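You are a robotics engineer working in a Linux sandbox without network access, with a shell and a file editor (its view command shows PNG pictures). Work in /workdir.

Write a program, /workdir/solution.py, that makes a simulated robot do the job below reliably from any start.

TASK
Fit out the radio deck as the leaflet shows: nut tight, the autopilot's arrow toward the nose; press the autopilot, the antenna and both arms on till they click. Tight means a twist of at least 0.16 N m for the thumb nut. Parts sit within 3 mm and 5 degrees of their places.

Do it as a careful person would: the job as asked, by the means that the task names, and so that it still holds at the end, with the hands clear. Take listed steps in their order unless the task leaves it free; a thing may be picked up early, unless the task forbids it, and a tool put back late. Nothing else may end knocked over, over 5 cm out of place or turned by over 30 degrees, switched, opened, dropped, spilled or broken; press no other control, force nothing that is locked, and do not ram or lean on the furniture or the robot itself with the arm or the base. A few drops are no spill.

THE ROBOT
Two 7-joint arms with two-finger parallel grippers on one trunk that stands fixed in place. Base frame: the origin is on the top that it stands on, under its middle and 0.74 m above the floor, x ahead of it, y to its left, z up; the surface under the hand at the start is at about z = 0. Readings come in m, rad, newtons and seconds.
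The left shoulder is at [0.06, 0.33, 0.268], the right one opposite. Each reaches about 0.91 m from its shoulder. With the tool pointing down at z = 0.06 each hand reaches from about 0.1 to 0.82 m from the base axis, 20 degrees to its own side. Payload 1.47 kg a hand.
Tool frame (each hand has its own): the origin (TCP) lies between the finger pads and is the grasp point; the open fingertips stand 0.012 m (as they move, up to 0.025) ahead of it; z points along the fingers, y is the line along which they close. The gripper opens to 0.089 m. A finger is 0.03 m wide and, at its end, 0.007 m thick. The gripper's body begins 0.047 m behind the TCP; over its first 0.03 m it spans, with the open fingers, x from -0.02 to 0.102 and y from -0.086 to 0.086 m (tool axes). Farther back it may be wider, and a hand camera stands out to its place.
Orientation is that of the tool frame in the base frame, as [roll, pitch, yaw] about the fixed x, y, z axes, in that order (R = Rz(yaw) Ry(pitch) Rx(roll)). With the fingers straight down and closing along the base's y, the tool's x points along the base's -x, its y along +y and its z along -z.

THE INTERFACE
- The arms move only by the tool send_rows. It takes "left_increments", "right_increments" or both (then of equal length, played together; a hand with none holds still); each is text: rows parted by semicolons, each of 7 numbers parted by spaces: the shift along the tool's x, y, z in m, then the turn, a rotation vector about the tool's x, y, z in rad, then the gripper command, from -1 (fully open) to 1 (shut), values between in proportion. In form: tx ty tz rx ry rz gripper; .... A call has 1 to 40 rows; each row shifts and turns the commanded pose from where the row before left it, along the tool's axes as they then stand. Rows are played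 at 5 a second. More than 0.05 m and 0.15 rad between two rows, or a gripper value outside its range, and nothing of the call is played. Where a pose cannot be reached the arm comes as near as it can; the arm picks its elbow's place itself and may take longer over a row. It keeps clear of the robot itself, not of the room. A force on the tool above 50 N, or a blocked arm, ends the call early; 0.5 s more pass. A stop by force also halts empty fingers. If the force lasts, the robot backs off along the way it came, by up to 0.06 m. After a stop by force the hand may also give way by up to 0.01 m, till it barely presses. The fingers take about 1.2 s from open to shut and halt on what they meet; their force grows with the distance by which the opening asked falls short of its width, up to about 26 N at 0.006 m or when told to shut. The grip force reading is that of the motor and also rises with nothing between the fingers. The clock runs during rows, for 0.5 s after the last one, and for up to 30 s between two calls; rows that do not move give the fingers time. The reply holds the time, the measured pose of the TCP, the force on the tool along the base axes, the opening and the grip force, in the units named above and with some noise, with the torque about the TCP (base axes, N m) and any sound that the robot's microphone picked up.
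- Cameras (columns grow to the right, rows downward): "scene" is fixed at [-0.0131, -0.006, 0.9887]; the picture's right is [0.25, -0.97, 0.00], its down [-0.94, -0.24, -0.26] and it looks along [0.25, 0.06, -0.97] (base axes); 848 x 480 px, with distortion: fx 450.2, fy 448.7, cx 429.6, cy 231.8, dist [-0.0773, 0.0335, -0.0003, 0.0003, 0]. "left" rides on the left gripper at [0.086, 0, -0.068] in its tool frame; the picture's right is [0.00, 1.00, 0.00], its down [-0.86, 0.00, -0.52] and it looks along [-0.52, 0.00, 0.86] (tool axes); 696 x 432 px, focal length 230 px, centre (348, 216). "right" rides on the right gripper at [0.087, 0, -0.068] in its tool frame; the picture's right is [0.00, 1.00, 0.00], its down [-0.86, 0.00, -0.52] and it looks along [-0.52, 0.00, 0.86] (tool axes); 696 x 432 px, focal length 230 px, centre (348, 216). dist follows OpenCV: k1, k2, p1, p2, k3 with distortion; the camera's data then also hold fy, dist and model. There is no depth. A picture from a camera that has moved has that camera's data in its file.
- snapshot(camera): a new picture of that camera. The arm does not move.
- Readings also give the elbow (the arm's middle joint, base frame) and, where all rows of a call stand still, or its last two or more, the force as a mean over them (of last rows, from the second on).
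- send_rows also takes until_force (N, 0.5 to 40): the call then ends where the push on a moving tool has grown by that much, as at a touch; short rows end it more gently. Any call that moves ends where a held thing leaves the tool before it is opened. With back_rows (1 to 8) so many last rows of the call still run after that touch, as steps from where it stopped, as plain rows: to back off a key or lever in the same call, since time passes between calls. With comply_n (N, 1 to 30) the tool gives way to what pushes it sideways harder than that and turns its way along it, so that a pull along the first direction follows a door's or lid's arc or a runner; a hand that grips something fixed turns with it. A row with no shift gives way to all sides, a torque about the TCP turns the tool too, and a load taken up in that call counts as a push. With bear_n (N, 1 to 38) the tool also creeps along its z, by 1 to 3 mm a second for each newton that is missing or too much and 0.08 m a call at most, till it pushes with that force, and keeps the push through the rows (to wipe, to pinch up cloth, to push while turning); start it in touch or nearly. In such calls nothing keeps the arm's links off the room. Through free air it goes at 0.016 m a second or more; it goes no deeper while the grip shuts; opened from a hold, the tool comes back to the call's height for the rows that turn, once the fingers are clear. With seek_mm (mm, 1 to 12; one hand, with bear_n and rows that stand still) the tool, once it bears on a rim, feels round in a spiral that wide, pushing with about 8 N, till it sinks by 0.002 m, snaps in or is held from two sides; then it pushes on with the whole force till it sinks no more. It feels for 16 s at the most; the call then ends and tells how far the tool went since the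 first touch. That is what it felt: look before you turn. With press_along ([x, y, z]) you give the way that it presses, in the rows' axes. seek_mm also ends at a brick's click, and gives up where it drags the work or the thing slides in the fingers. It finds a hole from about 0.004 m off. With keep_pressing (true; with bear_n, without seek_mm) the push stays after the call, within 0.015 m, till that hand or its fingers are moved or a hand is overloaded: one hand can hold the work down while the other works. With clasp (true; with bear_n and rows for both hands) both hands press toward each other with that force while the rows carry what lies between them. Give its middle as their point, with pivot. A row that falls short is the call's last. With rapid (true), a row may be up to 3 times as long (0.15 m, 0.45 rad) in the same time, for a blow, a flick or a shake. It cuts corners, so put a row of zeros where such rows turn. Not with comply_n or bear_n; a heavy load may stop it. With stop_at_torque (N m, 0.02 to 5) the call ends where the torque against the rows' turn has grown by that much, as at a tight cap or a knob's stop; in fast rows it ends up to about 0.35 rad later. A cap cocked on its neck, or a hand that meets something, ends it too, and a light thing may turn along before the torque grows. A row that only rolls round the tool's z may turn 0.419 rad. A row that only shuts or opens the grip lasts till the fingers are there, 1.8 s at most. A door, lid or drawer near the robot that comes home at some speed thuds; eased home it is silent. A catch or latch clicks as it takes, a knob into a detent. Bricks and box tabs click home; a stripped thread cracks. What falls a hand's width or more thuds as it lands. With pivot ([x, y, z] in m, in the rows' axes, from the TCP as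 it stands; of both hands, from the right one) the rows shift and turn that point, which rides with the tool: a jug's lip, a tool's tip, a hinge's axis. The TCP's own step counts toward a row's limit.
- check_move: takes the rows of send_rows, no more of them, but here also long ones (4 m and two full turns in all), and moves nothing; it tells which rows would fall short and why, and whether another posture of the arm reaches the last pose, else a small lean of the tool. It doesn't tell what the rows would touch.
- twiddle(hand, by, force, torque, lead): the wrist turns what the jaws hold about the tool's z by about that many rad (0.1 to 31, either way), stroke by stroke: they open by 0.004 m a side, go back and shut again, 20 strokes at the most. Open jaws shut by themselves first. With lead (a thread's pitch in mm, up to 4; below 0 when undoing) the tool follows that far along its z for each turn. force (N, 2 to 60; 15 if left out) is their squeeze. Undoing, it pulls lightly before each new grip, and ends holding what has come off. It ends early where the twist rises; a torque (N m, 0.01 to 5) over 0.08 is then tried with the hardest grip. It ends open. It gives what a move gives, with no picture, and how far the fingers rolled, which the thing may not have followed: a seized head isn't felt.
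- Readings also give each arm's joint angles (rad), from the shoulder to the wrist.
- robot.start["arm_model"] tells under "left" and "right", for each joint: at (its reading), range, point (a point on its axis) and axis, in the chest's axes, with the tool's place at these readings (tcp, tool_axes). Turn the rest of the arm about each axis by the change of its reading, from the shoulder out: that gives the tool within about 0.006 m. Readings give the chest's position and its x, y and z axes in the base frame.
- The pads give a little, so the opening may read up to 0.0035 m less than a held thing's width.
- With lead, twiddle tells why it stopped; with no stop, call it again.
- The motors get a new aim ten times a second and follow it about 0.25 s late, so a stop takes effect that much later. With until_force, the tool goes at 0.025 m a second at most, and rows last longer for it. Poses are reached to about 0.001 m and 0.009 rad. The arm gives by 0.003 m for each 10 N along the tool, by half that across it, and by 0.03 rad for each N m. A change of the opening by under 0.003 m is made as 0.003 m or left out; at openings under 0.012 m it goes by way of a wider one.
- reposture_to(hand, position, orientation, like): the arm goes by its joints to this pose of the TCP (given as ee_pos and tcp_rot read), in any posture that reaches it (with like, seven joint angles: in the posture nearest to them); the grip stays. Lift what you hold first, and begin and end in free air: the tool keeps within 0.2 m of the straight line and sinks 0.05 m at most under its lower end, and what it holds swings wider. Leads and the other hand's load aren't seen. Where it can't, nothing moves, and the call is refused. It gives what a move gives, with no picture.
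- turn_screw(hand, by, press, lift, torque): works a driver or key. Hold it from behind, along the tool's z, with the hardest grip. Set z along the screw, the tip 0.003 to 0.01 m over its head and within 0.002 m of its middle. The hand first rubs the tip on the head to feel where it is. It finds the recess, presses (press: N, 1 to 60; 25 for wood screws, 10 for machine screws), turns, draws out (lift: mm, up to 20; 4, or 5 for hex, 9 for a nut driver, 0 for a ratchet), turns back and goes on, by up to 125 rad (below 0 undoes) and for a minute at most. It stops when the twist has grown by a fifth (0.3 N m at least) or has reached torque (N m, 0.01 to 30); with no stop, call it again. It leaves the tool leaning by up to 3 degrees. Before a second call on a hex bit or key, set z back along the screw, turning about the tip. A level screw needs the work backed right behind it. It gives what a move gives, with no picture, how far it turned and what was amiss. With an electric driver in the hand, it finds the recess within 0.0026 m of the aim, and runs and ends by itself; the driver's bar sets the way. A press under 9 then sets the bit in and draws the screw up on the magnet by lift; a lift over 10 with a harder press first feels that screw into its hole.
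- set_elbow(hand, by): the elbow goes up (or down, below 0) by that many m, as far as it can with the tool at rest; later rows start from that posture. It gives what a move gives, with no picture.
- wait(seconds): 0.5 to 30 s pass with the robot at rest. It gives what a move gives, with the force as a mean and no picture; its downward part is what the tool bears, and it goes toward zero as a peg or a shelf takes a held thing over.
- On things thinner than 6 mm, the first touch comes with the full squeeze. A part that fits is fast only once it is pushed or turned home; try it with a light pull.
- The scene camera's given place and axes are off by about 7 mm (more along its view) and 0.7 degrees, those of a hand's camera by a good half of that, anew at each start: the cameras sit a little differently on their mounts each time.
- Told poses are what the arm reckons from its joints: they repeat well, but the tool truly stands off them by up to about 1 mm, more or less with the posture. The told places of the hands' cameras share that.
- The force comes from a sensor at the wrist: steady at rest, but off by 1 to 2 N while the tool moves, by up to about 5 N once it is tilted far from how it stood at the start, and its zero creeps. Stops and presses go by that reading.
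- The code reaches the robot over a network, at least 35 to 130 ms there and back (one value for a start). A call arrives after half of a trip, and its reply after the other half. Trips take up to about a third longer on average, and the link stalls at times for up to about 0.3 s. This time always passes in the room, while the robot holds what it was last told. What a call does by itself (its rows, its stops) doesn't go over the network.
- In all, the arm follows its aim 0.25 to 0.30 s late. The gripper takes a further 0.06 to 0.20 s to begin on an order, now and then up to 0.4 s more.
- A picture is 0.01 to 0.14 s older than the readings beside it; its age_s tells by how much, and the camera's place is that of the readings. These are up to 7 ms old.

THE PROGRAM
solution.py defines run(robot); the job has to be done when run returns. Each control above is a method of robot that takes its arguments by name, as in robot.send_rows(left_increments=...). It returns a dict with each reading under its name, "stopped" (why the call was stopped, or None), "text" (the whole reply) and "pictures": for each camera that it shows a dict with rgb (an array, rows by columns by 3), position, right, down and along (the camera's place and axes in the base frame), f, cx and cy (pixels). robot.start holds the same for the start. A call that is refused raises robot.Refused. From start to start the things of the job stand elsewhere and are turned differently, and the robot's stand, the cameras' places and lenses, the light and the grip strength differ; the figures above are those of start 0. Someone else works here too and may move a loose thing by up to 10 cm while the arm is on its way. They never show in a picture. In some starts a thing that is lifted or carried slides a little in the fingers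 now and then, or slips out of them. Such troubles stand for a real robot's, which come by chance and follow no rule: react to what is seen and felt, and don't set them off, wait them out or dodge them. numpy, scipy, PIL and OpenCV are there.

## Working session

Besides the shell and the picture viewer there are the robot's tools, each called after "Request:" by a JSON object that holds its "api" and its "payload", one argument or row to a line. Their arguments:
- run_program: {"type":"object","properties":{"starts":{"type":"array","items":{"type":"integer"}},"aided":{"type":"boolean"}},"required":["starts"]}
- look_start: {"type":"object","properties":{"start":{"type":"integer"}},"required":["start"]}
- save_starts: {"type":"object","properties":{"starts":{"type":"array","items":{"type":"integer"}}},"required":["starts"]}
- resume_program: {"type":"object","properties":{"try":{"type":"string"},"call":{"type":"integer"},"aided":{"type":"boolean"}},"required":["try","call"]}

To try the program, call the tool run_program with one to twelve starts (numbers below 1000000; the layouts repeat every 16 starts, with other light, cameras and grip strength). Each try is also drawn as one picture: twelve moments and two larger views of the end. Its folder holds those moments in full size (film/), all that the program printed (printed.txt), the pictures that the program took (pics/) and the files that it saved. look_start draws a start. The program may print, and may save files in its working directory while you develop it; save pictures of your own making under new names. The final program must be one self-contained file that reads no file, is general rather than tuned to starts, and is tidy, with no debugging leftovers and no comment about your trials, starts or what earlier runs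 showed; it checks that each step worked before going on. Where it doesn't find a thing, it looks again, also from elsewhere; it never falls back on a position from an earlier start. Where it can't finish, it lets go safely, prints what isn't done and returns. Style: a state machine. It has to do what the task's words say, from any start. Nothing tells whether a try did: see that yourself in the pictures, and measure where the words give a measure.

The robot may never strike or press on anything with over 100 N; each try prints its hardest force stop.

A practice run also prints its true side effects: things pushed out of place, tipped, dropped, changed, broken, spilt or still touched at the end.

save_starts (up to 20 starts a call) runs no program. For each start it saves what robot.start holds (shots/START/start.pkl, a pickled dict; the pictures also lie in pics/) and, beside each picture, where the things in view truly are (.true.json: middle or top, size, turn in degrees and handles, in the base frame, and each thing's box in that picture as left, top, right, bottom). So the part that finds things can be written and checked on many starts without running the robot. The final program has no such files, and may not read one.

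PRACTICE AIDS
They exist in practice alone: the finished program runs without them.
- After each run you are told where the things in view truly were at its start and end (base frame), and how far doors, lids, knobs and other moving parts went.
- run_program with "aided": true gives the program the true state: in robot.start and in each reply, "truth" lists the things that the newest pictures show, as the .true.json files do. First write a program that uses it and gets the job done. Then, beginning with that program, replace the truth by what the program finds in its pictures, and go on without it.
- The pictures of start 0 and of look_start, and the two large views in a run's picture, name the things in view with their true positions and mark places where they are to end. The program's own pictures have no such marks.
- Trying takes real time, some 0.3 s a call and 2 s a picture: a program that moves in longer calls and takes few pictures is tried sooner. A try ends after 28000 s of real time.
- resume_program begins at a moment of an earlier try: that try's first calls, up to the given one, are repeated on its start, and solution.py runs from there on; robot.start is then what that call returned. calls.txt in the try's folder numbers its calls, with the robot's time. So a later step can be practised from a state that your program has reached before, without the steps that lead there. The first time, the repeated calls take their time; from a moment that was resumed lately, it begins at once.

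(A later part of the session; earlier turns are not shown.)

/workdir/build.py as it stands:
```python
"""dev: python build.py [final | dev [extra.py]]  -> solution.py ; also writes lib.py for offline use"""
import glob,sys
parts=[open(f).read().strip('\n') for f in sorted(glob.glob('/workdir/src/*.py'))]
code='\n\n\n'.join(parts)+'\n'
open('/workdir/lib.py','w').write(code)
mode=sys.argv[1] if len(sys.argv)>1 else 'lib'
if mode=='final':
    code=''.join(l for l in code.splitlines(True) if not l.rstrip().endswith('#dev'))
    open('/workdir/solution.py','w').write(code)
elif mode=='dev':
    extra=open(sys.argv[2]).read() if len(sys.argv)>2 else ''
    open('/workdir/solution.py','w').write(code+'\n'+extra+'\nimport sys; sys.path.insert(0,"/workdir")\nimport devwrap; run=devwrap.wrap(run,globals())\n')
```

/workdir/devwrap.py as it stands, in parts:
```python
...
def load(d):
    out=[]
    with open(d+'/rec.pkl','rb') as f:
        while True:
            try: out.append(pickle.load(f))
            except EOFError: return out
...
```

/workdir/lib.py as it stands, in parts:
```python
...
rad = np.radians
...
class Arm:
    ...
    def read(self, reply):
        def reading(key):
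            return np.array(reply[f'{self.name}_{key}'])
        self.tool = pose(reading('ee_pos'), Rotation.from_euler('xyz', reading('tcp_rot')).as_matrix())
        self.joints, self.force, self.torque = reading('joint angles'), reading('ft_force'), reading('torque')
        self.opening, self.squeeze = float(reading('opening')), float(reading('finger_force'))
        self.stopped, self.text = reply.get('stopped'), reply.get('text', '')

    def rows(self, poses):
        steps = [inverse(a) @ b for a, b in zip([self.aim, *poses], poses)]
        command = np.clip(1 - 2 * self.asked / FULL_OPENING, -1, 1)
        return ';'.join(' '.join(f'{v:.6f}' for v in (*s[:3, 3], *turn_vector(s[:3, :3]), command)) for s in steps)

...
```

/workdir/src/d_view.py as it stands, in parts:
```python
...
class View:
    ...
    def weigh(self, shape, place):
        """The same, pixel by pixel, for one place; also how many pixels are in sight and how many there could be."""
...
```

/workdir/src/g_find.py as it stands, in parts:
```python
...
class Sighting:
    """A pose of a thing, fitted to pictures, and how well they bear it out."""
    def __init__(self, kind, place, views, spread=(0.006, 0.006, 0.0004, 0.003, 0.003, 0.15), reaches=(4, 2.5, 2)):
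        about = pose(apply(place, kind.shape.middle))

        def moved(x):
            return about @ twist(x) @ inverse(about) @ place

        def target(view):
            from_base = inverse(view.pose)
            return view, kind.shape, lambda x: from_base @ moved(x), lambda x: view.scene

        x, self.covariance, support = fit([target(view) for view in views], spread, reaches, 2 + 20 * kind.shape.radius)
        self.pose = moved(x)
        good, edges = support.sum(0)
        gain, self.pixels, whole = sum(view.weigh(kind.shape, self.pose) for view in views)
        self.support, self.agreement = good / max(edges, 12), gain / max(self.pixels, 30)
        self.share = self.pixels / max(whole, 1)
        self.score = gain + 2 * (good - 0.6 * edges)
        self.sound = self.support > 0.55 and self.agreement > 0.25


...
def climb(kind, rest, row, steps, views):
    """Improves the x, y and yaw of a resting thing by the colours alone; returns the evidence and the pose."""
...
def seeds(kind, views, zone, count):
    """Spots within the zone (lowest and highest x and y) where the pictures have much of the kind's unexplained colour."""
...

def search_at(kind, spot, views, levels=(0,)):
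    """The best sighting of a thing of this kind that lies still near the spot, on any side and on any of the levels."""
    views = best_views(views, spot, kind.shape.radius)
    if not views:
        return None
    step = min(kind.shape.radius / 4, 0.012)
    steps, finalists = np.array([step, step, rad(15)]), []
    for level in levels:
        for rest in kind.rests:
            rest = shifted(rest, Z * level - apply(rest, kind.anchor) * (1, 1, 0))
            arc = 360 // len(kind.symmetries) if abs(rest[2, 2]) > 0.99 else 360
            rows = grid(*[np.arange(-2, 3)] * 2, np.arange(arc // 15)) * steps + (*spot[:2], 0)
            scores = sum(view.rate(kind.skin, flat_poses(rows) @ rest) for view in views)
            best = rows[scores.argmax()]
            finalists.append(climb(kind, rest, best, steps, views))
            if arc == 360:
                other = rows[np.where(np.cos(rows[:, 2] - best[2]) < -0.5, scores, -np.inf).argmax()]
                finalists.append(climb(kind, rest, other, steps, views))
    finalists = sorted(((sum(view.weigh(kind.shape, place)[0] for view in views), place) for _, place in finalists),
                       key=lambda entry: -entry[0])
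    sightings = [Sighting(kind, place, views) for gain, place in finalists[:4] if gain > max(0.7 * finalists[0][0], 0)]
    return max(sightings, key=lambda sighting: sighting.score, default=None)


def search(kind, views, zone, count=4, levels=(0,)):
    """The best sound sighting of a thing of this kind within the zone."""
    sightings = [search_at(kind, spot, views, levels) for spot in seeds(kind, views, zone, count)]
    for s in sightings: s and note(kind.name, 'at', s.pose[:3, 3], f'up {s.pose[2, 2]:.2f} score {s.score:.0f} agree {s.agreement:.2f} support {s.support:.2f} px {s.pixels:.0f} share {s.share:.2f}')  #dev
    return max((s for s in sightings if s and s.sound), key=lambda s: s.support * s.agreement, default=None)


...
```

View /workdir/view/a.png

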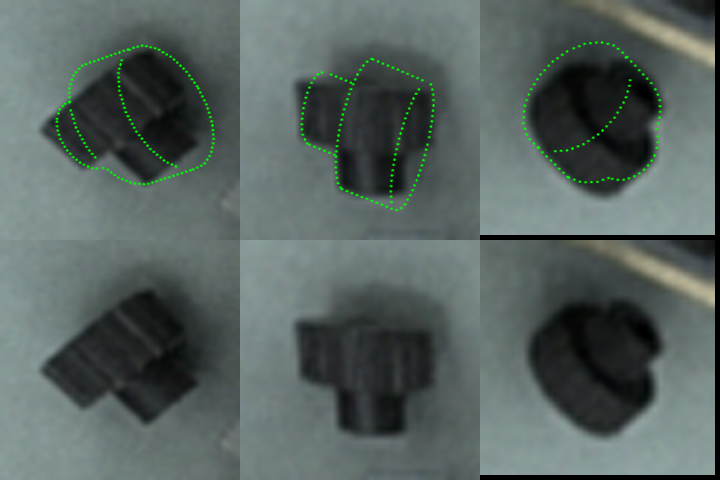

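```bash
cd /workdir && python - <<'E'
p='/workdir/src/g_find.py'; s=open(p).read()
s=s.replace("""            best = rows[scores.argmax()]
            finalists.append(climb(kind, rest, best, steps, views))
            if arc == 360:
                other = rows[np.where(np.cos(rows[:, 2] - best[2]) < -0.5, scores, -np.inf).argmax()]
                finalists.append(climb(kind, rest, other, steps, views))
    finalists = sorted(((sum(view.weigh(kind.shape, place)[0] for view in views), place) for _, place in finalists),
                       key=lambda entry: -entry[0])
    sightings = [Sighting(kind, place, views) for gain, place in finalists[:4] if gain > max(0.7 * finalists[0][0], 0)]
""","""            sectors = np.round((rows[:, 2] - rows[scores.argmax(), 2]) / rad(60)) % 6
            for sector in np.unique(sectors):
                best = np.where(sectors == sector, scores, -np.inf).argmax()
                finalists.append((scores[best], rest, rows[best]))
    places = [climb(kind, rest, row, steps, views)[1] for _, rest, row in leaders(finalists, 12, 0.6)]
    finalists = [(sum(view.weigh(kind.shape, place)[0] for view in views), place) for place in places]
    sightings = [Sighting(kind, place, views) for _, place in leaders(finalists, 7, 0.7)]
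""")
s=s.replace('''def search_at(''','''def leaders(entries, count, share):
    """The best entries by their first item, as far as they reach that share of the best."""
    ranked = sorted(entries, key=lambda entry: -entry[0])
    return [entry for entry in ranked[:count] if entry[0] > max(share * ranked[0][0], 0)]


def search_at(''')
s=s.replace("self.score = gain + 2 * (good - 0.6 * edges)","self.score = gain * self.support ** 1.5")
s=s.replace("self.sound = self.support > 0.55 and self.agreement > 0.25","self.merit = self.support + min(self.agreement, 0.45) / 2\n        self.sound = self.support > 0.6 and self.agreement > 0.15 and self.merit > 0.82")
s=s.replace("""    sightings = [search_at(kind, spot, views, levels) for spot in seeds(kind, views, zone, count)]
""","""    sightings = []
    for spot in seeds(kind, views, zone, count):
        sightings.append(search_at(kind, spot, views, levels))
        if sightings[-1] and sightings[-1].merit > 1.05:
            break
""")
s=s.replace("key=lambda s: s.support * s.agreement","key=lambda s: s.merit")
s=s.replace("zone, count=4,","zone, count=5,")
open(p,'w').write(s)
E
python build.py && (./py dev/t_find.py 0,1,2,3,4,5 v > /tmp/a.txt 2>&1 & ./py dev/t_find.py 6,7,8,9,11,13 v > /tmp/b.txt 2>&1; wait; cat /tmp/a.txt /tmp/b.txt | grep "BAD\|NOT\|time\|Error" | cut -c1-150; cat /tmp/a.txt /tmp/b.txt | grep " sup " | awk '{print $(NF-2)+($NF>0.45?0.45:$NF)/2, $0}' | sort -n | head -8;  cat /tmp/a.txt /tmp/b.txt | grep " at " | awk '{a=$(NF-6); m=$(NF-4)+(a>0.45?0.45:a)/2; if(m>0.72 && m<0.95) print m, $0}' | sort -n | tail -22)
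```

```text
  time [1.6 0.5 2.6 5.2]
  time [1.7 0.5 2.8 6.2]
  time [1.5 0.4 3.  5.7]
  time [1.5 0.4 2.8 6.1]
  time [1.2 0.3 2.7 5.5]
  time [1.6 0.4 3.  7. ]
  time [1.5 0.5 2.7 5.8]
  time [1.7 0.4 2.8 5.1]
  time [1.5 0.5 2.8 8. ]
  time [1.5 0.4 2.6 5.1]
  time [1.3 0.4 2.7 6.4]
  time [1.8 0.5 2.8 5.6]
0.885    thumb nut  [-0.9 -0.   0.5] tilt 60/62 dyaw 0.0 sup 0.74 agr 0.29
0.975    thumb nut  [-0.8  0.9 -0.1] tilt 0/0 dyaw 0.0 sup 0.75 agr 0.55
0.98    battery  [-0.2 -0.3  0.1] tilt 0/0 dyaw 0.0 sup 0.78 agr 0.40
0.995    servo arm  [-0.6  0.1  0. ] tilt 0/0 dyaw 3.7 sup 0.77 agr 0.52
1.005    servo arm  [0.4 0.5 0.5] tilt 0/0 dyaw -0.7 sup 0.78 agr 0.55
1.015    servo arm  [-0.5  0.2 -0.3] tilt 0/0 dyaw -0.2 sup 0.79 agr 0.55
1.035    peg strip  [-1.2 -0.2 -2.9] tilt 0/0 dyaw 0.1 sup 0.81 agr 0.46
1.04    battery  [-0.9  0.1  0.1] tilt 0/0 dyaw 0.3 sup 0.85 agr 0.38
0.73      antenna at [ 0.6273 -0.1587  0.0042] up 0.35 score 65 agree 0.40 support 0.53 px 417 share 0.76
0.73      servo arm at [0.0727 0.7133 0.014 ] up 1.00 score 54 agree 0.42 support 0.52 px 350 share 1.00
0.73      servo arm at [0.0727 0.7133 0.014 ] up 1.00 score 54 agree 0.42 support 0.52 px 350 share 1.00
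0.735      antenna at [ 0.4471 -0.2505  0.0041] up 0.35 score 513 agree 0.29 support 0.59 px 3918 share 0.90
0.735      servo arm at [ 0.4643 -0.1795  0.01  ] up -1.00 score 99 agree 0.35 support 0.56 px 664 share 1.00
0.745      servo arm at [0.0454 0.603  0.006 ] up -0.00 score 43 agree 0.48 support 0.52 px 237 share 1.00
0.745      servo arm at [0.0564 0.6158 0.006 ] up -0.00 score 88 agree 0.43 support 0.53 px 524 share 0.83
0.76      servo arm at [ 0.4122 -0.2267  0.014 ] up 1.00 score 197 agree 0.42 support 0.55 px 1138 share 1.00
0.785      peg strip at [ 0.0325  0.642  -0.    ] up 1.00 score 640 agree 0.52 support 0.56 px 2936 share 0.89
0.885      thumb nut at [0.088  0.0908 0.0064] up 0.51 score 122 agree 0.29 support 0.74 px 667 share 0.97
0.905      servo arm at [ 0.5994  0.5255 -0.    ] up 1.00 score 40 agree 0.46 support 0.68 px 154 share 1.00
0.94      battery at [0.3402 0.375  0.0002] up 1.00 score 931 agree 0.38 support 0.75 px 3761 share 0.83
```

```bash
cd /workdir && git init -q 2>/dev/null; printf 'runs/\nshots/\nview/\n__pycache__/\npics/\nstart0/\n*.pkl\n' > .gitignore; git add -A >/dev/null 2>&1; git commit -qm "finder works on 12 surveys" 2>&1 | tail -1; cat dev/label.py | head -60; python - <<'E'
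import json,glob
for s in range(16):
    T={}
    for f in glob.glob(f'/workdir/shots/{s}/pics/*.true.json'):
        d=json.load(open(f)); d=d if isinstance(d,list) else d.get('things',d)
        for t in d:
            if 'centre' in t: T[(t['name'],tuple(t['centre']))]=t
    print(s,[(n[:9],c,t['tilt']) for (n,c),t in T.items() if n in('satellite antenna','antenna holder') or (t.get('tilt',0)>3 and n in('thumb nut','tail servo','clamp bar','servo arm','battery pack','autopilot'))])
E
```

```text
bash: line 71: git: command not found
from devtools import *
SH={'tail servo':(servo_shape(),0),'clamp bar':(bar_shape(),0),'thumb nut':(nut_shape(),0),'servo arm':(servo_arm_shape(),90),'battery pack':(battery_shape(),90),'autopilot':(autopilot_shape(),90),'satellite antenna':(antenna_shape(),0),'peg strip':(strip_shape(),0),'antenna holder':(holder_shape(),0)}
def calib(s,V):
    D=true_deck(s)
    def tg(v): return (v,DECK,lambda x:inverse(v.told@twist(x[:6]))@D@flat_pose(*x[6:]),lambda x:[(v.gripper,inverse(v.arm.mount@twist(x[:6])))])
    x,cov,sup=fit([tg(v) for v in V],[.004]*3+[.01]*3+[.01,.01,.03],[12,8,5,3,2,2])
    V[0].arm.mount_error=twist(x[:6]); return x,sup,D@flat_pose(*x[6:])
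def truth(V):
    T={}
    for v in V:
        for t in v.truth:
            if 'centre' in t: T[(t['name'],tuple(t['centre']))]=t
    out=[]
    for (n,c),t in T.items():
        if n in SH and not t['tilt']:
            sh,dy=SH[n]; out.append((n,sh,flat_pose(c[0],c[1],rad(t['yaw']+dy),t['foot_top_z'][0])))
        if n in('radio deck leaflet','wiring chart'): out.append((n,BOARD,flat_pose(c[0],c[1],rad(t['yaw']+90))@pose((-.0965,0,0))))
    return out
if __name__=='__main__':
    res={}
    for s,d in surveys().items():
        arms,V=views(d); x,sup,D=calib(s,V[1:7]); res[s]=(x,D)
        print(s,(x*1000).round(1),np.round(sup,2),round(V[0].grain,2))
        if s in(13,):
            it=[(sh,t) for n,sh,t in truth(V)]+[(DECK,D)]
            sheet([draw(V[i],it+[(V[i].gripper,V[i].tool,(0,0,255))],scale=1.4) for i in (0,2,5,8)],2,'view/a.png')
    pickle.dump(res,open('dev/cal.pkl','wb'))
0 [('satellite', (0.21, 0.353, 0.021), 90), ('antenna h', (0.402, 0.335, 0.01), 0)]
1 [('satellite', (0.167, 0.582, 0.021), 90)]
2 [('satellite', (0.3, 0.476, 0.021), 90)]
3 [('satellite', (0.473, 0.454, 0.021), 90), ('antenna h', (0.452, 0.385, 0.01), 0)]
4 [('thumb nut', (0.397, 0.221, 0.012), 90), ('satellite', (0.506, 0.372, 0.021), 90), ('antenna h', (0.402, 0.335, 0.01), 0)]
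5 [('thumb nut', (0.082, 0.096, 0.011), 62), ('satellite', (0.479, 0.139, 0.014), 70), ('antenna h', (0.452, 0.385, 0.01), 0)]
6 [('satellite', (0.339, 0.283, 0.021), 90), ('antenna h', (0.402, 0.335, 0.01), 0)]
7 [('satellite', (0.122, 0.211, 0.021), 90), ('antenna h', (0.452, 0.385, 0.01), 0)]
8 [('satellite', (0.372, 0.504, 0.021), 90), ('antenna h', (0.452, 0.485, 0.01), 0)]
9 [('satellite', (0.472, 0.201, 0.021), 90)]
10 [('satellite', (0.445, 0.315, 0.029), 0), ('antenna h', (0.452, 0.485, 0.01), 0)]
11 [('satellite', (0.158, 0.508, 0.021), 90)]
12 [('satellite', (0.322, 0.372, 0.021), 90), ('antenna h', (0.452, 0.385, 0.01), 0)]
13 [('satellite', (0.409, 0.424, 0.021), 90)]
14 [('satellite', (0.45, 0.198, 0.021), 90), ('antenna h', (0.452, 0.385, 0.01), 0)]
15 [('satellite', (0.465, 0.306, 0.021), 90), ('antenna h', (0.452, 0.385, 0.01), 0)]
```

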